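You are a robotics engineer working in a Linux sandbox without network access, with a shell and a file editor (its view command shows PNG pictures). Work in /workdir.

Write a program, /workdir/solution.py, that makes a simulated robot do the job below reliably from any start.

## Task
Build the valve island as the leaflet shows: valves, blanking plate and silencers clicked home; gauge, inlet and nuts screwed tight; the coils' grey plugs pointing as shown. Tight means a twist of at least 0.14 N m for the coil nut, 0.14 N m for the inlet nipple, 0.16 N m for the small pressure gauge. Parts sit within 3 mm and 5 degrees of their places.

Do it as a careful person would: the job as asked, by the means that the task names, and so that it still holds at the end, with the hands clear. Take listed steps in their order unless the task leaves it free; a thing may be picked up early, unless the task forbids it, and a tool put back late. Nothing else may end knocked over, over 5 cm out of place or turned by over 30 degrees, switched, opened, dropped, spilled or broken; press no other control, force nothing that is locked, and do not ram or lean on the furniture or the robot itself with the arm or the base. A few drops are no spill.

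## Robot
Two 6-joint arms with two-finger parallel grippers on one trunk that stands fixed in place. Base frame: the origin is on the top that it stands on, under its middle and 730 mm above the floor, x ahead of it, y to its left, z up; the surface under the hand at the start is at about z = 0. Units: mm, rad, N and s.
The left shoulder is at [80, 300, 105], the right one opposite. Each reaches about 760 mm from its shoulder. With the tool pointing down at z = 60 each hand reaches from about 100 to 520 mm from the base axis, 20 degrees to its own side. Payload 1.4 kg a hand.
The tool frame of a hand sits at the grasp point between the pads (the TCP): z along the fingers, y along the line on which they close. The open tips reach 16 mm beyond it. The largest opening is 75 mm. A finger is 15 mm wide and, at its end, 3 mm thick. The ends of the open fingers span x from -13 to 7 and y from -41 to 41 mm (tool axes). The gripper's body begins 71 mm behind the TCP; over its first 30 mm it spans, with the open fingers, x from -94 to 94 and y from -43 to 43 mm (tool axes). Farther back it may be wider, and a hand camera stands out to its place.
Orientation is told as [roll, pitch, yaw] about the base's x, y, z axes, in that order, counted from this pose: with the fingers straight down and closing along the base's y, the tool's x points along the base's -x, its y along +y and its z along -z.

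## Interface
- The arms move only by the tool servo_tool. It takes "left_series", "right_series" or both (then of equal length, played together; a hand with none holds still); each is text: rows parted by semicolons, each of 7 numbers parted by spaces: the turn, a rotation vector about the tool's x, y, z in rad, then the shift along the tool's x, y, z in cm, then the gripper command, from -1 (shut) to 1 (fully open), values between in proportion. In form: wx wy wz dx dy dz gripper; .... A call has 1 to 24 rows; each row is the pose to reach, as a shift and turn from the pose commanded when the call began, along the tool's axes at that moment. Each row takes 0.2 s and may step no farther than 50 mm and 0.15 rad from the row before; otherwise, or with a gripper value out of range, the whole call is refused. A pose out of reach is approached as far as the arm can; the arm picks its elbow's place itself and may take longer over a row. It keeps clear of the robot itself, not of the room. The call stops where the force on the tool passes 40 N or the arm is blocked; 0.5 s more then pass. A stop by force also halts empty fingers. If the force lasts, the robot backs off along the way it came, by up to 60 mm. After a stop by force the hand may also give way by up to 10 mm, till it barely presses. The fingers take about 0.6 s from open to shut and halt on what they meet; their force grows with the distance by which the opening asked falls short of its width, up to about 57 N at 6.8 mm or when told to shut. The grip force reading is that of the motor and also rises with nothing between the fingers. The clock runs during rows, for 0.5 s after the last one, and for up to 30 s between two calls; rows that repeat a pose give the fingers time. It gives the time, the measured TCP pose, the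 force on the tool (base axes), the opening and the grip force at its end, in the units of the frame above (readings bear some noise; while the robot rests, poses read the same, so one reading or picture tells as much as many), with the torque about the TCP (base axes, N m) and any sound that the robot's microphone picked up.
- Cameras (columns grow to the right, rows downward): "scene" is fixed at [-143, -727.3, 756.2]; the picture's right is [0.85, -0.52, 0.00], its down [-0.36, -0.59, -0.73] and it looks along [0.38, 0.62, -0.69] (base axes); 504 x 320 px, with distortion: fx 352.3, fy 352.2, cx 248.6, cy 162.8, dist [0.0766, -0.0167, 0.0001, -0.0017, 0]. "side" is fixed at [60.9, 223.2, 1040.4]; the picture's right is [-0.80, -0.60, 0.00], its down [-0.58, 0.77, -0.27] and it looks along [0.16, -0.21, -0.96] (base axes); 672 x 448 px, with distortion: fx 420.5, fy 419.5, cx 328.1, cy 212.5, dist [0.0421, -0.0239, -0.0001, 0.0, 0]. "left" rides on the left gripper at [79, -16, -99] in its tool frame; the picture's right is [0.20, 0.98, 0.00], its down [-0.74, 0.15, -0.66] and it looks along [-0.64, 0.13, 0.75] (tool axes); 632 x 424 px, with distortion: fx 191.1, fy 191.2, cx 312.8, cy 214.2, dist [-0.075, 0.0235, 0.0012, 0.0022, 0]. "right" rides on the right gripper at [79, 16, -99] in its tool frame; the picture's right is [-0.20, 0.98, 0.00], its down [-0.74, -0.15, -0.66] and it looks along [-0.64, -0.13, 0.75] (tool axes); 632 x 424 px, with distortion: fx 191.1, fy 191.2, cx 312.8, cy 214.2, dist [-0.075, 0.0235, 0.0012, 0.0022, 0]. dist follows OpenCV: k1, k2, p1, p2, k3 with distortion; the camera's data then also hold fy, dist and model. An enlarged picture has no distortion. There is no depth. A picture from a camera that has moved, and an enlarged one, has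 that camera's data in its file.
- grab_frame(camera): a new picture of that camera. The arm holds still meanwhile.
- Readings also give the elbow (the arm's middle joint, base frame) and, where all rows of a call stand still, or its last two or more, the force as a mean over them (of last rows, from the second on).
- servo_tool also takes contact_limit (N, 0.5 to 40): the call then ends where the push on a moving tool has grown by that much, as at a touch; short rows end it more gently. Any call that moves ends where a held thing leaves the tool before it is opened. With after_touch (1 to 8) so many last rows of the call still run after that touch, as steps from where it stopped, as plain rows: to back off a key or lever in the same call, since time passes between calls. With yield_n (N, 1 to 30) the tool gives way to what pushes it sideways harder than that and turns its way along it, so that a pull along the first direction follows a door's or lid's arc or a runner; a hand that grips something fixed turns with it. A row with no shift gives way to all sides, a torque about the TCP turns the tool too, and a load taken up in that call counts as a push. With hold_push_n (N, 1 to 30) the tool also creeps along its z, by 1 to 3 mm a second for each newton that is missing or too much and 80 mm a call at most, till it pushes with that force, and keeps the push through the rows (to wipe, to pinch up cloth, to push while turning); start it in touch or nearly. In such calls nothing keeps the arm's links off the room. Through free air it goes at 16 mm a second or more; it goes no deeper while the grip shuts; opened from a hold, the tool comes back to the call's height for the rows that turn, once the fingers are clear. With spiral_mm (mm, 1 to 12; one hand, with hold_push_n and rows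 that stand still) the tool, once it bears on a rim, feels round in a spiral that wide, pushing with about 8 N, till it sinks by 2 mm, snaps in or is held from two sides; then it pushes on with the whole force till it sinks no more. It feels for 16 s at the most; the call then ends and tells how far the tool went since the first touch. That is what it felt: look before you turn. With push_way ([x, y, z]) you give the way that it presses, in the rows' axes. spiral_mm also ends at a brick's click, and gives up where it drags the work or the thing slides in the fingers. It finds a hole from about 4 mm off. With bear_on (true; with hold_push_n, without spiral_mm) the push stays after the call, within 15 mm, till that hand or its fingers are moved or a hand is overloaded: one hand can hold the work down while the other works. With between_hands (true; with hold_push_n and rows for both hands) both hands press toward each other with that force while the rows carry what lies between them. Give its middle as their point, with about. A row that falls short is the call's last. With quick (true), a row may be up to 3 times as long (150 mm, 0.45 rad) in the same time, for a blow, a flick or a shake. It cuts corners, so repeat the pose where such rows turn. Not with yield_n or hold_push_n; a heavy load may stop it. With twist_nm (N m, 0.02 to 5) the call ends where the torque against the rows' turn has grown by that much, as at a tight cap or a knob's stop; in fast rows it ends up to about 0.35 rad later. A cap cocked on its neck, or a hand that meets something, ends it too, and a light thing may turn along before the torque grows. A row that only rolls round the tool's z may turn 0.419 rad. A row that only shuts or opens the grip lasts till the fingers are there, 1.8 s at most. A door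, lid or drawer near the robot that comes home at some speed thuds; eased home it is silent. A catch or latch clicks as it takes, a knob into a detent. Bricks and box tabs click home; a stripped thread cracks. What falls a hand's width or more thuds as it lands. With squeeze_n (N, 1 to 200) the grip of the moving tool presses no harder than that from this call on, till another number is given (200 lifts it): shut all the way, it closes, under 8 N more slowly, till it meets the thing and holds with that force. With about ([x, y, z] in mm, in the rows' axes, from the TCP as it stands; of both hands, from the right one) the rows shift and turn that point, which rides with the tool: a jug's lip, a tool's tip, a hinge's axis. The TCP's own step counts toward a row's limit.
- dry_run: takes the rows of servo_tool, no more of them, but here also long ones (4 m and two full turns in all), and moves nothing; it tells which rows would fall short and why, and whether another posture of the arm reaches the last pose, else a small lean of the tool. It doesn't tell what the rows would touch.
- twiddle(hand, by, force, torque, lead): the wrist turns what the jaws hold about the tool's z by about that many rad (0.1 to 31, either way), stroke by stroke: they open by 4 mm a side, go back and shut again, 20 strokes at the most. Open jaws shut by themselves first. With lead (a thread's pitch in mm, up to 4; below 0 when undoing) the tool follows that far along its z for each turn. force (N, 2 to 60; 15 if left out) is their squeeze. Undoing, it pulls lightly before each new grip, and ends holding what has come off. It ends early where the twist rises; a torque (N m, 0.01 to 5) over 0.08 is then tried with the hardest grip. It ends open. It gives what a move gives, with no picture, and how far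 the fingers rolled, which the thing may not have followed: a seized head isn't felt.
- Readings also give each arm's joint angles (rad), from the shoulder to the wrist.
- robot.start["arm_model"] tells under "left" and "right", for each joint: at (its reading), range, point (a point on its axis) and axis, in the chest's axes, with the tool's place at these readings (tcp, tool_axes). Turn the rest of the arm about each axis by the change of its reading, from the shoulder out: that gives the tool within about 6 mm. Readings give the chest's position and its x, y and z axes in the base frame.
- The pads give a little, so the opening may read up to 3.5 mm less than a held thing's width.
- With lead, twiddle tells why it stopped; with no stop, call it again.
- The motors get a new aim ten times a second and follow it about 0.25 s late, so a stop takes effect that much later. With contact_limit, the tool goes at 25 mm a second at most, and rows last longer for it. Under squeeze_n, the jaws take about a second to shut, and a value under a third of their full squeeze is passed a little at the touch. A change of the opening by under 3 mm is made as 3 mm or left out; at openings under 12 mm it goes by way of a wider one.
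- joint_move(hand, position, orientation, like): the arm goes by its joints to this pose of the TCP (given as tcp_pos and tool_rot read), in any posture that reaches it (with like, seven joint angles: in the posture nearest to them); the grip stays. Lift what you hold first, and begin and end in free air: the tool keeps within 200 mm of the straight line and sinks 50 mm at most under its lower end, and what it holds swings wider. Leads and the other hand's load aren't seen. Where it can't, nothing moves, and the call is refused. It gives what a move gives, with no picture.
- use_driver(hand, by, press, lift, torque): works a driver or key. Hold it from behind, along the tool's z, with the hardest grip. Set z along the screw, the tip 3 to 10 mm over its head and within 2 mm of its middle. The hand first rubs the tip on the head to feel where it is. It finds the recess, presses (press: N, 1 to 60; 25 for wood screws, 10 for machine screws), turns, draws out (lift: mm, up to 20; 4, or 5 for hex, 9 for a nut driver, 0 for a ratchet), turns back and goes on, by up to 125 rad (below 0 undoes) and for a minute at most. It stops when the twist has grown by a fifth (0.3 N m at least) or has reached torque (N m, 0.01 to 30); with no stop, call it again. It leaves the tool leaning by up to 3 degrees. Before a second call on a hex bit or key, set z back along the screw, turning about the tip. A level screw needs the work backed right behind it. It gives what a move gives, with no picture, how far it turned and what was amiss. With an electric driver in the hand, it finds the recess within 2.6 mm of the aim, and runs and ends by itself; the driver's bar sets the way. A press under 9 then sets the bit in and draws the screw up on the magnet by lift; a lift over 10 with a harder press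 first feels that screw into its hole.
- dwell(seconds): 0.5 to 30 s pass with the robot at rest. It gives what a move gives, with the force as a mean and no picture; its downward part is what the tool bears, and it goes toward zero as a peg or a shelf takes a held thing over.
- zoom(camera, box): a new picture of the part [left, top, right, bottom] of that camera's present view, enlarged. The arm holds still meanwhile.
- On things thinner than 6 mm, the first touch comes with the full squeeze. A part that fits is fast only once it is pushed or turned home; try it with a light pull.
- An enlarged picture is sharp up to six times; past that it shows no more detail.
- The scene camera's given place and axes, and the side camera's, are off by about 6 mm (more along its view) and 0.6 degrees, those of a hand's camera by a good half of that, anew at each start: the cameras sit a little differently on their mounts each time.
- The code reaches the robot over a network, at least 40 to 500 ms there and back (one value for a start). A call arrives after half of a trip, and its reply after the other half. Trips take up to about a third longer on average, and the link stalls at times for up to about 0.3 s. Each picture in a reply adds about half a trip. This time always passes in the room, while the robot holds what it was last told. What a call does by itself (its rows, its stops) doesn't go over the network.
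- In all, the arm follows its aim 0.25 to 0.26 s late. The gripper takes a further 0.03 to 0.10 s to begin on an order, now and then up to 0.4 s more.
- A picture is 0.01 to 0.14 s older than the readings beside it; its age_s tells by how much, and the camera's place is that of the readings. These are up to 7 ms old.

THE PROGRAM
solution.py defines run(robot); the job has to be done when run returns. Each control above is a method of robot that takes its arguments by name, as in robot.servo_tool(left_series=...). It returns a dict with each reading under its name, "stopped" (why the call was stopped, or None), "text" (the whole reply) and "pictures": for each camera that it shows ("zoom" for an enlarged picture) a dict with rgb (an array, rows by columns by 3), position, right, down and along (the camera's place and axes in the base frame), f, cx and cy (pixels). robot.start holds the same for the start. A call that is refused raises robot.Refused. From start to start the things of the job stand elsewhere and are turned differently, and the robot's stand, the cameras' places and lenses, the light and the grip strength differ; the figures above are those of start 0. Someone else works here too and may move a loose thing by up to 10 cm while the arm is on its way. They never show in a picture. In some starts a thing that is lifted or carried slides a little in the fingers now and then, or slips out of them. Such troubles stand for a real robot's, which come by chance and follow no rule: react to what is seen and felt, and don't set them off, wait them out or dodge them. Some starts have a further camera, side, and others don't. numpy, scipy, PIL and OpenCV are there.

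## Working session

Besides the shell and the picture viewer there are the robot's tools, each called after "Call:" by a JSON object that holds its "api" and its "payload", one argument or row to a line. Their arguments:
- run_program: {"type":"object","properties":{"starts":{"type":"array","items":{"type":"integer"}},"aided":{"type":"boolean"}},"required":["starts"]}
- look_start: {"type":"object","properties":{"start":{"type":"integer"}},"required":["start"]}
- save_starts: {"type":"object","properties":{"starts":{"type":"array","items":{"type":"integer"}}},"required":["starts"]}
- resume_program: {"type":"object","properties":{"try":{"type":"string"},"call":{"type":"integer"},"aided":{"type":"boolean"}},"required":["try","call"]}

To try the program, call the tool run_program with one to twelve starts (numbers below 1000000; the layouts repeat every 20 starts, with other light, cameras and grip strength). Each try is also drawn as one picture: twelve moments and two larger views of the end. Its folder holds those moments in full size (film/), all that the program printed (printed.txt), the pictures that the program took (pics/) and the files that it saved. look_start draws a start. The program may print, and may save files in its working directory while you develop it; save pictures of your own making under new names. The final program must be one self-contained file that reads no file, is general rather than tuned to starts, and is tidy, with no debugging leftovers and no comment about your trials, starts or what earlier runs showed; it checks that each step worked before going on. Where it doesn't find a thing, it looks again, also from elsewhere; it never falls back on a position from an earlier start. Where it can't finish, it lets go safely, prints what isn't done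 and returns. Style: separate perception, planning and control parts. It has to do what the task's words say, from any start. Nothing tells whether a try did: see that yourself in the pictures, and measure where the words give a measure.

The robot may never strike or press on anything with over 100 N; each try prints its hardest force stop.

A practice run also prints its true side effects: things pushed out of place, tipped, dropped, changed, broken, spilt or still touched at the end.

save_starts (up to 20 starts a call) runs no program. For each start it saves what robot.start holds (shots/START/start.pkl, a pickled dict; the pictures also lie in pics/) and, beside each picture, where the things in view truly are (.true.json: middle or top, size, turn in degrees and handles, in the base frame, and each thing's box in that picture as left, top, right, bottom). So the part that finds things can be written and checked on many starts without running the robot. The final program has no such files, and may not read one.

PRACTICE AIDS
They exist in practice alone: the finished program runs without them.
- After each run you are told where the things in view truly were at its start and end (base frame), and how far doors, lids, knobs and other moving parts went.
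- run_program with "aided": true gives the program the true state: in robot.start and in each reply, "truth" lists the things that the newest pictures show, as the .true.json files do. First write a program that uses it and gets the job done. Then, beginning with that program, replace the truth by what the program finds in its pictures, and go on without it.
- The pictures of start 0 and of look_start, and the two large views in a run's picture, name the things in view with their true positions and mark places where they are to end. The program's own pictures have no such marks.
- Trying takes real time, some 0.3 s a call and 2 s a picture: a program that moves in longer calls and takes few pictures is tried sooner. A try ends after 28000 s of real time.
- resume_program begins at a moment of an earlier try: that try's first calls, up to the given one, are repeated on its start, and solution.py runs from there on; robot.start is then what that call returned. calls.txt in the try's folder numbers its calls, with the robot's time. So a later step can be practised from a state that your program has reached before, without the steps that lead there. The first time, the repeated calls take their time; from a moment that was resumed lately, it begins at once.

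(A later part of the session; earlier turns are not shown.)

```bash
cd /workdir && ls -la . src dev && wc -l src/*.py
```

```text
.:
total 104
drwxr-xr-x 10 agent agent  4096 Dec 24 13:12 .
drwxr-xr-x 22 root  root   4096 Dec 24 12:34 ..
-rw-r--r--  1 agent agent   241 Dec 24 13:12 build.py
drwxr-xr-x  3 agent agent  4096 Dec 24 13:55 dev
drwxr-xr-x  2 agent agent  4096 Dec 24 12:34 pics
drwxr-xr-x 34 agent agent  4096 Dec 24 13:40 runs
drwxr-xr-x 22 agent agent  4096 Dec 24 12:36 shots
-rw-r--r--  1 agent agent 54778 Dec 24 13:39 solution.py
drwxr-xr-x  2 agent agent  4096 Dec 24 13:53 src
drwxr-xr-x  3 agent agent  4096 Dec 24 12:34 start0
drwxr-xr-x  3 agent agent  4096 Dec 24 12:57 tools
drwxr-xr-x  2 agent agent  4096 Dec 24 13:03 v

dev:
total 484
drwxr-xr-x  3 agent agent   4096 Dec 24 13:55 .
drwxr-xr-x 10 agent agent   4096 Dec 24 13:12 ..
-rw-r--r--  1 agent agent   4426 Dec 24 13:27 D.py
-rw-r--r--  1 agent agent    178 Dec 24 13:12 S.py
drwxr-xr-x  2 agent agent   4096 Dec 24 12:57 __pycache__
-rw-r--r--  1 agent agent    171 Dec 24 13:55 both.sh
-rw-r--r--  1 agent agent   1108 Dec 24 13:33 c1.py
-rw-r--r--  1 agent agent   1816 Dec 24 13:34 c2.py
-rw-r--r--  1 agent agent   1357 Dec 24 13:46 c3.py
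-rw-r--r--  1 agent agent   2890 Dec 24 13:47 c4.py
-rw-r--r--  1 agent agent 334275 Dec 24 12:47 cal_meta.pkl
-rw-r--r--  1 agent agent   2323 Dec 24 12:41 core.py
-rw-r--r--  1 agent agent   2027 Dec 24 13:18 e1.py
-rw-r--r--  1 agent agent   5272 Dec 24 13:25 e2.py
-rw-r--r--  1 agent agent   1525 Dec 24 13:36 e3.py
-rw-r--r--  1 agent agent   6267 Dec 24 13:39 e4.py
-rw-r--r--  1 agent agent   9858 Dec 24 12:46 fit.py
-rw-r--r--  1 agent agent   1159 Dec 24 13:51 gmm.py
-rw-r--r--  1 agent agent    990 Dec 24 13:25 log.py
-rw-r--r--  1 agent agent   2935 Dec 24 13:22 m_fin.py
-rw-r--r--  1 agent agent   1805 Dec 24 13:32 m_man.py
-rw-r--r--  1 agent agent   4871 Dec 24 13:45 m_parts.py
-rw-r--r--  1 agent agent   2341 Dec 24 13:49 m_room.py
-rw-r--r--  1 agent agent   3582 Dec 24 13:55 off.py
-rw-r--r--  1 agent agent   2767 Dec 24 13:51 palette.py
-rw-r--r--  1 agent agent    327 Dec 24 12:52 pl.py
-rw-r--r--  1 agent agent   1449 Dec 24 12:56 rig.py
-rw-r--r--  1 agent agent  11034 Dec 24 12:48 starts.pkl
-rw-r--r--  1 agent agent   1011 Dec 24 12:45 t1.py
-rw-r--r--  1 agent agent   1873 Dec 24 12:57 t2.py
-rw-r--r--  1 agent agent   2666 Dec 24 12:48 t3.py
-rw-r--r--  1 agent agent   1486 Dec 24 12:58 t4.py

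src:
total 96
drwxr-xr-x  2 agent agent  4096 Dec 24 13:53 .
drwxr-xr-x 10 agent agent  4096 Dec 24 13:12 ..
-rw-r--r--  1 agent agent   711 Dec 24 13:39 00_head.py
-rw-r--r--  1 agent agent  5708 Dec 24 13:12 10_geometry.py
-rw-r--r--  1 agent agent  8600 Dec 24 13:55 20_solids.py
-rw-r--r--  1 agent agent  5351 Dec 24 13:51 25_models.py
-rw-r--r--  1 agent agent  2000 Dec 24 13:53 27_kinds.py
-rw-r--r--  1 agent agent 15086 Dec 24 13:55 30_pictures.py
-rw-r--r--  1 agent agent  4739 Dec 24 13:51 35_calibration.py
-rw-r--r--  1 agent agent 11012 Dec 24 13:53 40_finding.py
-rw-r--r--  1 agent agent  7004 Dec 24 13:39 50_space.py
-rw-r--r--  1 agent agent  5961 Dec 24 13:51 60_arm.py
   18 src/00_head.py
  153 src/10_geometry.py
  176 src/20_solids.py
  101 src/25_models.py
   50 src/27_kinds.py
  290 src/30_pictures.py
   87 src/35_calibration.py
  223 src/40_finding.py
  136 src/50_space.py
  124 src/60_arm.py
 1358 total
```

```bash
cd /workdir && cat src/00_head.py src/10_geometry.py src/20_solids.py
```

```text
"""Builds the valve island with two soft arms and their hand cameras.

Geometry    poses, solid models of the things, the arms' kinematics
Perception  fits the models to pictures, calibrates the arms, finds the parts
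Planning    chooses grasps, regrasps and free paths
Control     moves the arms; picks, sets down, clicks in and screws in
Job         the leaflet's steps, each checked before the next

Lengths are in mm, angles in rad, forces in N.  A pose is a 4 x 4 matrix.
"""
from contextlib import suppress
from dataclasses import dataclass, field
from functools import cache, cached_property

import cv2
import numpy as np
from scipy.spatial import ConvexHull
from scipy.spatial.transform import Rotation
# ======================================================================================
# Geometry: poses
# ======================================================================================

X, Y, Z = np.eye(3)


def norm(vectors):
    return np.linalg.norm(vectors, axis=-1)


def unit(vectors):
    vectors = np.asarray(vectors, float)
    return vectors / np.maximum(norm(vectors), 1e-12)[..., None]


def pose(rotation=np.eye(3), position=(0, 0, 0)):
    rotation, position = np.asarray(rotation, float), np.asarray(position, float)
    result = np.zeros(np.broadcast_shapes(rotation.shape[:-2], position.shape[:-1]) + (4, 4))
    result[..., :3, :3], result[..., :3, 3], result[..., 3, 3] = rotation, position, 1
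    return result


def shift(x, y, z):
    return pose(position=np.stack(np.broadcast_arrays(x, y, z), -1))


def turn(axis, angle=1.0):
    """The pose that turns by angle * axis, a rotation vector."""
    vector = np.asarray(angle, float)[..., None] * np.asarray(axis, float)
    matrix = Rotation.from_rotvec(vector.reshape(-1, 3)).as_matrix()
    return pose(matrix.reshape(vector.shape[:-1] + (3, 3)))


def inverse(poses):
    back = np.swapaxes(poses[..., :3, :3], -1, -2)
    return pose(back, -(back @ poses[..., :3, 3:])[..., 0])


def carry(poses, points):
    """Points of the inner frame, told in the outer one."""
    turned = np.asarray(points, float) @ np.swapaxes(poses[..., :3, :3], -1, -2)
    return turned + (poses[..., :3, 3] if poses.ndim == 2 else poses[..., None, :3, 3])


def as_step(poses):
    """Six numbers for a pose: its shift, then its rotation vector."""
    vector = Rotation.from_matrix(poses[..., :3, :3].reshape(-1, 3, 3)).as_rotvec()
    return np.concatenate([poses[..., :3, 3], vector.reshape(poses.shape[:-2] + (3,))], -1)


def as_pose(steps):
    steps = np.asarray(steps, float)
    return pose(position=steps[..., :3]) @ turn(steps[..., 3:])


def between(first, second):
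    return as_step(inverse(first) @ second)


def moved(poses, vector):
    """The poses shifted along the outer frame's axes."""
    return pose(position=vector) @ poses


def on_table(x, y, yaw, z=0.0):
    return shift(x, y, z) @ turn(Z, yaw)


def yaw_of(poses):
    return np.arctan2(poses[..., 1, 0], poses[..., 0, 0])


def tilt_of(poses):
    return np.arccos(np.clip(poses[..., 2, 2], -1, 1))


def aligning(first, second):
    """The shortest turn that takes one direction into the other."""
    first, second = unit(first), unit(second)
    axis = np.cross(first, second)
    if norm(axis) < 1e-6:
        axis = np.cross(first, X if abs(first[0]) < 0.9 else Y)
    return turn(unit(axis), np.arccos(np.clip(first @ second, -1, 1)))


def circle_steps(count):
    return 2 * np.pi * np.arange(count) / count


def sphere_points(count):
    z = 1 - (2 * np.arange(count) + 1) / count
    angle = np.arange(count) * np.pi * (3 - np.sqrt(5))
    return np.c_[np.sqrt(1 - z * z)[:, None] * np.c_[np.cos(angle), np.sin(angle)], z]


# ======================================================================================
# Geometry: the arms
# ======================================================================================

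# Joints, alike for both arms: heading, shoulder, elbow, wrist pitch, wrist yaw, roll.
SHOULDER = np.array([20.0, 0, 105])
UPPER_ARM = np.array([0.0, 0, 264])
FOREARM = np.array([-60.0, 0, 245])
WRIST = np.array([0.0, 0, 74])
HAND = np.array([44.0, 0, 166.25])
LINKS = [(Z, SHOULDER), (Y, UPPER_ARM), (Y, FOREARM), (Y, WRIST), (X, np.zeros(3)), (Z, HAND)]
JOINT_LOW = np.array([-2.5, -1.53, 0.04, -1.535, -1.53, -2.055])
JOINT_HIGH = np.array([2.5, 2.05, 3.05, 1.535, 1.53, 2.055])
TOOL_DOWN = turn(Y, np.pi)


def link_frames(foot, joints):
    """The frame at the far end of each link; the last one is the tool's."""
    frames = [pose(position=foot)]
    for index, (axis, link) in enumerate(LINKS):
        frames.append(frames[-1] @ turn(axis, joints[..., index]) @ pose(position=link))
    return frames[1:]


def forward(foot, joints):
    return link_frames(foot, joints)[-1]


def backward(foot, tools):
    """Joints for tool poses, with the elbow up; NaN where the arm is too short."""
    wrist = tools[..., :3, 3] - tools[..., :3, :3] @ HAND - foot
    heading = np.arctan2(wrist[..., 1], wrist[..., 0])
    local = turn(Z, -heading) @ tools
    pitch = np.arctan2(local[..., 0, 2], local[..., 2, 2]) % (2 * np.pi)
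    side = -np.arcsin(np.clip(local[..., 1, 2], -1, 1))
    roll = np.arctan2(local[..., 1, 0], local[..., 1, 1])
    out = np.hypot(wrist[..., 0], wrist[..., 1]) - SHOULDER[0] - WRIST[2] * np.sin(pitch)
    up = wrist[..., 2] - SHOULDER[2] - WRIST[2] * np.cos(pitch)
    upper, fore = norm(UPPER_ARM), norm(FOREARM)
    cosine = (out ** 2 + up ** 2 - upper ** 2 - fore ** 2) / (2 * upper * fore)
    bend = np.arccos(np.where(np.abs(cosine) < 1, cosine, np.nan))
    shoulder = np.arctan2(out, up) - np.arctan2(fore * np.sin(bend), upper + fore * np.cos(bend))
    elbow = bend - np.arctan2(FOREARM[0], FOREARM[2])
    return np.stack([heading, shoulder, elbow, pitch - shoulder - elbow, side, roll], -1)


def jacobian(foot, joints):
    """The tool's motion in base axes (shift, then turn) for each joint's."""
    frames = link_frames(foot, joints)
    origins = [np.asarray(foot)] + [frame[:3, 3] for frame in frames[:-1]]
    axes = np.array([frame[:3, :3] @ axis for frame, (axis, _) in zip(frames, LINKS)])
    return np.r_[np.cross(axes, frames[-1][:3, 3] - origins).T, axes.T]


def joint_margin(joints):
    """How far the joints are from their nearest limit; below 0 when out of reach."""
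    return np.nan_to_num(np.minimum(joints - JOINT_LOW, JOINT_HIGH - joints).min(-1), nan=-1.0)
# ======================================================================================
# Geometry: solid models
# ======================================================================================

# STEEL stands for all that has no colour of its own: polished metal, holes, print.
TABLE, WOOD, ALU, WHITE, GREY, BLACK, BRASS, RED, BLUE, GREEN, STEEL = range(11)


class Solid:
    """A convex piece of one material."""

    def __init__(self, corners, material):
        self.corners, self.material = np.asarray(corners, float), material
        hull = ConvexHull(self.corners)
        normals = hull.equations[:, :3]
        self.triangles, self.normals = self.corners[hull.simplices], normals
        self.planes = np.unique(hull.equations.round(5), axis=0)
        self.centre, self.volume = self.corners.mean(0), hull.volume
        self.radius = norm(self.corners - self.centre).max()
        edges = {}
        for face, (corner_ids, others) in enumerate(zip(hull.simplices, hull.neighbors)):
            for opposite, other in enumerate(others):
                if other > face and normals[face] @ normals[other] < 0.9999:
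                    edges[tuple(sorted(np.delete(corner_ids, opposite)))] = (face, other)
        self.edges = [(*self.corners[list(ends)], *normals[list(faces)])
                      for ends, faces in sorted(edges.items())]

    def depth(self, points):
        """How far points lie inside; outside, at most their distance, below 0."""
        return -(points @ self.planes[:, :3].T + self.planes[:, 3]).max(-1)

    def hides(self, points, eye, grown):
        hidden = np.zeros(len(points), bool)
        rays = eye - points
        along = np.clip(((self.centre - points) * rays).sum(1) / (rays * rays).sum(1), 0, 1)
        near = norm(points + along[:, None] * rays - self.centre) < self.radius + max(grown, 0)
        if near.any():
            gap = points[near] @ self.planes[:, :3].T + self.planes[:, 3] - grown
            rate = rays[near] @ self.planes[:, :3].T
            rate[np.abs(rate) < 1e-9] = 1e-9
            enter = np.where(rate < 0, -gap / rate, 0).max(1).clip(0)
            hidden[near] = enter < np.where(rate > 0, -gap / rate, 1).min(1).clip(None, 1)
        return hidden


class Mark:
    """A flat convex patch on a face: a hole's mouth, a label."""

    def __init__(self, outline, place, material):
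        self.outline, self.place, self.material = np.asarray(outline, float), place, material
        corners, normal = carry(place, np.c_[outline, np.zeros(len(outline))]), place[:3, 2]
        self.edges = [(*ends, normal, normal) for ends in zip(corners, np.roll(corners, -1, 0))]

    def covers(self, points):
        local = carry(inverse(self.place), points)
        planes = ConvexHull(self.outline).equations
        inside = (local[:, :2] @ planes[:, :2].T + planes[:, 2]).max(1) < 0
        return inside & (np.abs(local[:, 2]) < 0.3)


def ring(diameter, sides=24):
    angles = circle_steps(sides)
    return diameter / 2 * np.c_[np.cos(angles), np.sin(angles)]


def rectangle(x0, x1, y0, y1):
    return np.array([[x0, y0], [x1, y0], [x1, y1], [x0, y1]], float)


def loft(material, *levels):
    """The solid through outlines at heights: (outline, z), ..."""
    return Solid(np.vstack([np.c_[line, np.full(len(line), z)] for line, z in levels]), material)


def prism(material, outline, bottom, top):
    return loft(material, (outline, bottom), (outline, top))


def lathe(material, *profile, at=(0, 0), sides=24):
    """The round solid with these (diameter, z) pairs."""
    return loft(material, *[(ring(diameter, sides) + at, z) for diameter, z in profile])


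def disc(material, diameter, x, y, z, down=False):
    return Mark(ring(diameter, 20), shift(x, y, z) @ turn(X, np.pi * down), material)


class Shape:
    """Solids and marks that look the same `folds` times in a turn about z."""

    SIGHTS = sphere_points(150)
    SEEN_POINTS = 128

    def __init__(self, solids, marks=(), spacing=1.5, folds=1, counts=None):
        self.solids, self.marks, self.folds = solids, marks, folds
        self.corners = np.concatenate([solid.corners for solid in solids])
        volumes = [solid.volume for solid in solids]
        self.centre = np.average([solid.centre for solid in solids], 0, volumes)
        self.radius = norm(self.corners - self.centre).max()
        edges = np.array([edge for piece in [*solids, *marks] for edge in piece.edges])
        spans = edges[:, 1] - edges[:, 0]
        self.counts = np.ceil(norm(spans) / spacing).astype(int) if counts is None else counts
        owner = np.repeat(np.arange(len(edges)), self.counts)
        share = np.concatenate([(np.arange(count) + 0.5) / count for count in self.counts])
        self.points = edges[owner, 0] + share[:, None] * spans[owner]
        self.tangents, self.lengths = unit(spans)[owner], (norm(spans) / self.counts)[owner]
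        self.sides = edges[owner, 2:]
        bend = (self.sides[:, 0] * self.sides[:, 1]).sum(1)
        self.rounded = (bend > 0.9) & (bend < 0.9999)

    def hides(self, points, eye, grown=-0.15):
        hidden = np.zeros(len(points), bool)
        for solid in self.solids:
            hidden[~hidden] = solid.hides(points[~hidden], eye, grown)
        return hidden

    def depth(self, points):
        return np.max([solid.depth(points) for solid in self.solids], 0)

    def apart(self, first, second):
        """About how far the shape's points lie apart at two poses, look-alike turns aside."""
        change = inverse(first) @ second
        twist = np.arctan2(change[..., 1, 0] - change[..., 0, 1], change[..., 0, 0] + change[..., 1, 1])
        period = 2 * np.pi / self.folds
        angle = np.hypot(tilt_of(change), (twist + period / 2) % period - period / 2)
        centre = change[..., :3, :3] @ self.centre + change[..., :3, 3]
        return np.hypot(norm(centre - self.centre), 0.7 * self.radius * angle)

    def unlike(self, places, distance, count):
        """The first poses that lie this far from all before them."""
        chosen, left = [], np.arange(len(places))
        while len(left) and len(chosen) < count:
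            chosen.append(left[0])
            left = left[self.apart(places[left[0]], places[left]) > distance]
        return chosen

    def visible_edges(self, eye):
        facing = (self.sides * unit(eye - self.points)[:, None]).sum(2)
        shown = np.flatnonzero(np.where(self.rounded, facing.prod(1) < 0, facing.max(1) > 0.08))
        return shown[~self.hides(self.points[shown], eye)]

    def surface(self, count):
        """Evenly spread surface points, their normals and materials, and the area of each."""
        triangles = np.concatenate([solid.triangles for solid in self.solids])
        normals = np.concatenate([solid.normals for solid in self.solids])
        materials = np.concatenate([[s.material] * len(s.triangles) for s in self.solids])
        areas = norm(np.cross(*np.swapaxes(triangles[:, 1:] - triangles[:, :1], 0, 1))) / 2
        chosen = np.searchsorted(areas.cumsum(), (np.arange(count) + 0.5) / count * areas.sum())
        u, v = (np.arange(count)[:, None] * [0.754877666, 0.569840291] % 1).T
        shares = np.c_[1 - np.sqrt(u), np.sqrt(u) * (1 - v), np.sqrt(u) * v]
        points, materials = (shares[..., None] * triangles[chosen]).sum(1), materials[chosen]
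        for mark in self.marks:
            materials[mark.covers(points)] = mark.material
        return points, normals[chosen], materials, areas.sum() / count

    @cached_property
    def outline(self):
        """Few points that span the shape: its hull's corners and some of its surface."""
        corners = self.corners[ConvexHull(self.corners).vertices]
        return np.r_[corners[::1 + len(corners) // 40], self.surface(30)[0]]

    @cached_property
    def looks(self):
        """For each of SIGHTS: points spread over what is seen, their materials, its area."""
        points, normals, materials, area = self.surface(2500)
        seen, areas = [], []
        for sight in self.SIGHTS:
            weights = (normals @ sight).clip(0)
            front = np.flatnonzero(weights)
            lifted = points[front] + 0.3 * normals[front]
            weights[front[self.hides(lifted, self.centre + 200 * sight)]] = 0
            spread = (np.arange(self.SEEN_POINTS) + 0.5) / self.SEEN_POINTS * weights.sum()
            seen.append(np.searchsorted(weights.cumsum(), spread))
            areas.append(weights.sum() * area)
        seen = np.array(seen)
        return points[seen].astype(np.float32), materials[seen], np.array(areas)
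```

```bash
cd /workdir && cat src/25_models.py src/27_kinds.py
```

```text
TOP, STUD_TOP = 32.0, 40.0
STATIONS = (-75.0, -33.0, 9.0, 51.0)
GAUGE_PORT, SILENCER_PORT, INLET_PORT = -122.0, 88.0, 124.0


def manifold_shape():
    places = [(x, y) for x in STATIONS for y in (-15, 15)]
    studs = [lathe(BRASS, (7.95, TOP), (7.95, 38.6), (5.8, STUD_TOP), at=at, sides=16) for at in places]
    ports = [disc(STEEL, size, x, y, TOP) for size, x, y in
             [(11.2, GAUGE_PORT, 0), (14.5, INLET_PORT, 0),
              (6.8, SILENCER_PORT, -21), (6.8, SILENCER_PORT, 21)]]
    tag = Mark(rectangle(112.1, 136.1, -32, -14.1), shift(0, 0, TOP), BLUE)
    return Shape([prism(ALU, rectangle(-145.5, 145.5, -49.5, 49.5), 0.5, 6),
                  prism(ALU, rectangle(-141.55, 141.55, -33.55, 33.55), 6, TOP - 0.2), *studs],
                 [tag, *ports], 4)


MANIFOLD = manifold_shape()


def board_shape(*fixtures):
    label = Mark(rectangle(-126.5, -115.3, -40.5, 40.5), shift(0, 0, BOARD_TOP), WHITE)
    return Shape([prism(WOOD, rectangle(-129.7, 129.7, -124.7, 124.7), 0, BOARD_TOP), *fixtures],
                 [label], 4)


BOARD_TOP = 9.0
VALVE_BOARD = board_shape(*[lathe(BLACK, (7, BOARD_TOP), (7, 18.5), at=(55, y), sides=12)
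                            for y in (-70, 0, 70)])
FITTINGS_BOARD = board_shape(prism(BLACK, rectangle(42.3, 68, -94.7, 94.7), BOARD_TOP, 24.6),
                             *[lathe(BLACK, (5.8, BOARD_TOP), (5.8, 16.5), at=(-55, y), sides=12)
                               for y in (-20, 30, 80)])
LEAFLET = Shape([Solid([(x, y, z) for x, z in ((0, 1), (149, 259), (149, 1)) for y in (-210, 210)],
                       WHITE)], spacing=6)
TABLE_DEPTH, TABLE_WIDTH = 760.0, 1232.0
TABLE_TOP = Shape([prism(TABLE, rectangle(-TABLE_DEPTH, 0, -TABLE_WIDTH / 2, TABLE_WIDTH / 2), -1, 0)],
                  spacing=15)


def hexagon(across_flats):
    return ring(across_flats / np.cos(np.pi / 6), 6)


def valve_shape(colour):
    fittings = [lathe(STEEL, (9, 29.8), (9, 37), at=(0, y), sides=16) for y in (-8.9, -21.9)]
    label = Mark(rectangle(-8, 8, 13, 22), shift(0, -28.75, 0) @ turn(X, np.pi / 2), WHITE)
    return Shape([prism(colour, rectangle(-12.1, 12.1, -28.75, 28.75), 0.2, 29.8),
                  lathe(STEEL, (8.9, 29.8), (8.9, 58), at=(0, STEM), sides=16),
                  lathe(STEEL, (7.3, 58), (7.3, 67), at=(0, STEM), sides=16), *fittings],
                 [label, *[disc(STEEL, 8.8, 0, y, 0.2, down=True) for y in (-15, 15)]])


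STEM, VALVE_HEIGHT, COIL_HEIGHT = 14.1, 30.0, 28.0
COIL = Shape([prism(BLACK, rectangle(-11.5, 11.5, -13.45, 13.45), 0.55, 27.45),
              prism(GREY, rectangle(-8.65, 8.65, 13.45, 29.2), 6.55, 25.05),
              lathe(BRASS, (3.9, 25.05), (3.9, 26), at=(0, 22), sides=16)],
             [disc(STEEL, 10, 0, 0, 27.45), disc(STEEL, 10, 0, 0, 0.55, down=True)])
PLATE = Shape([prism(BLACK, rectangle(-12.1, 12.1, -28.7, 28.7), 0.35, 15.65)],
              [disc(STEEL, 8.8, 0, y, 0.35, down=True) for y in (-15, 15)], folds=2)
NUT = Shape([lathe(BRASS, (20.45, 0.2), (20.45, 11.8))],
            [disc(STEEL, 9.6, 0, 0, 11.8), disc(STEEL, 9.6, 0, 0, 0.2, down=True)], folds=1000)
SILENCER = Shape([lathe(BLACK, (5.7, 0.5), (5.7, 11.7), sides=16),
                  lathe(BLACK, (15.3, 11.7), (15.3, 17.5)),
                  lathe(WHITE, (14.85, 17.5), (14.85, 47.4), (10.95, 49.5))], folds=1000)
NIPPLE = Shape([lathe(BRASS, (12.9, 0.2), (12.9, 8.55)), prism(BRASS, hexagon(19.95), 8.55, 21.1),
                lathe(BRASS, (11.3, 21.1), (11.3, 31.9)), lathe(BRASS, (8.8, 31.9), (8.8, 34.8)),
                lathe(BRASS, (11.3, 34.8), (11.3, 40.7), (8.6, 41.8))],
               [disc(STEEL, 7, 0, 0, 41.8)], folds=6)
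GAUGE = Shape([lathe(BRASS, (9.1, 0.1), (9.1, 8.5), sides=16), prism(BRASS, hexagon(13.8), 8.5, 14.9),
               lathe(BLACK, (35.9, 14.9), (39.7, 17.1), (39.7, 34.1), (36.1, 35.15), sides=36)],
              [Mark(ring(35.9, 36), shift(0, 0, 35.15), WHITE)], folds=1000)


def finger_solids(gap):
    def level(side, back, front, inner, outer, z):
        return rectangle(back, front, *sorted(side * (gap / 2 + np.array([inner, outer])))), z
    levels = [(-7.7, 4, 0.2, 3.4, 16), (-24.8, 3.9, 0.35, 5.4, -4.7), (-66.8, 4.3, 3.4, 22.8, -48)]
    return [loft(BLACK, level(side, *levels[k]), level(side, *levels[k + 1]))
            for side in (-1, 1) for k in (0, 1)]


def finger_outline(gap):
    """The fingers as their camera sees them: by their outline alone."""
    shape = Shape(finger_solids(gap), spacing=1.0)
    shape.rounded[:] = True
    return shape


def hand_shape(gap, side):
    """Fingers, their roots, the rails, the motor, and the camera on its stalk."""
    def root(sign):
        span = sorted(sign * (gap / 2 + np.array([0, 24])))
        return prism(BLACK, rectangle(-95, 4, *span), -63, -46)
    lens = np.array([80, -16 * side, -103])
    cube = [lens + 19 * np.array(way) for way in (*np.eye(3), *-np.eye(3))]
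    cube += [lens + [0, y, 0] + 16 * way for y in (-12, 12) for way in (X, -X, Z, -Z)]
    stalk = [end + 5 * way for end in (lens, [-20, 0, -112]) for way in (Y, -Y, Z, -Z)]
    return Shape([*finger_solids(gap), root(-1), root(1),
                  prism(BLACK, rectangle(-94, 4, -43, 43), -82, -62),
                  lathe(BLACK, (60, -190), (60, -82), at=(-44, 0), sides=8),
                  Solid(cube, BLACK), Solid(stalk, BLACK)], spacing=9.0)
# ======================================================================================
# Geometry: the kinds of parts, and where the leaflet puts them
# ======================================================================================

@dataclass(eq=False)
class Kind:
    name: str
    shape: Shape
    count: int
    colours: tuple                    # the materials that give it away from afar
    ups: list                         # its directions that point up when it rests
    twins: list = ()                  # turns that change its looks but little


def half_turns(centre, *axes):
    return [shift(*centre) @ turn(axis, np.pi) @ inverse(shift(*centre)) for axis in axes]


def valve_kind(name, colour):
    return Kind(name, valve_shape(colour), 1, (colour,), [Z, X, -X, Y, -Y],
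                half_turns((0, 0, 15), X, Y, Z))


BLUE_VALVE, RED_VALVE, GREEN_VALVE = (valve_kind(f"{name} valve", colour) for name, colour
                                      in (("blue", BLUE), ("red", RED), ("green", GREEN)))
COIL_KIND = Kind("coil", COIL, 3, (BLACK,), [Z, X, -X, -Z, Y], half_turns((0, 0, 14), Y))
PLATE_KIND = Kind("blanking plate", PLATE, 1, (BLACK,), [Z, X, -Z], half_turns((0, 0, 8), Y))
NUT_KIND = Kind("coil nut", NUT, 3, (BRASS,), [Z, X])
SILENCER_KIND = Kind("silencer", SILENCER, 2, (WHITE,), [X])
NIPPLE_KIND = Kind("inlet nipple", NIPPLE, 1, (BRASS,), [Y, Z], half_turns((0, 0, 17), X))
GAUGE_KIND = Kind("gauge", GAUGE, 1, (WHITE, BLACK), [Z, unit([0.73, 0, 0.68]), X, -Z])
KINDS = [BLUE_VALVE, RED_VALVE, GREEN_VALVE, GAUGE_KIND, SILENCER_KIND, COIL_KIND, PLATE_KIND,
         NIPPLE_KIND, NUT_KIND]


@dataclass(eq=False)
class Thing:
    """A shape at a pose.  Parts have a kind; they are loose, held or fitted."""

    shape: Shape
    place: np.ndarray
    kind: Kind = None
    state: str = "loose"

    @property
    def centre(self):
        return carry(self.place, self.shape.centre)

    def __iter__(self):
        return iter((self.shape, self.place))
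```

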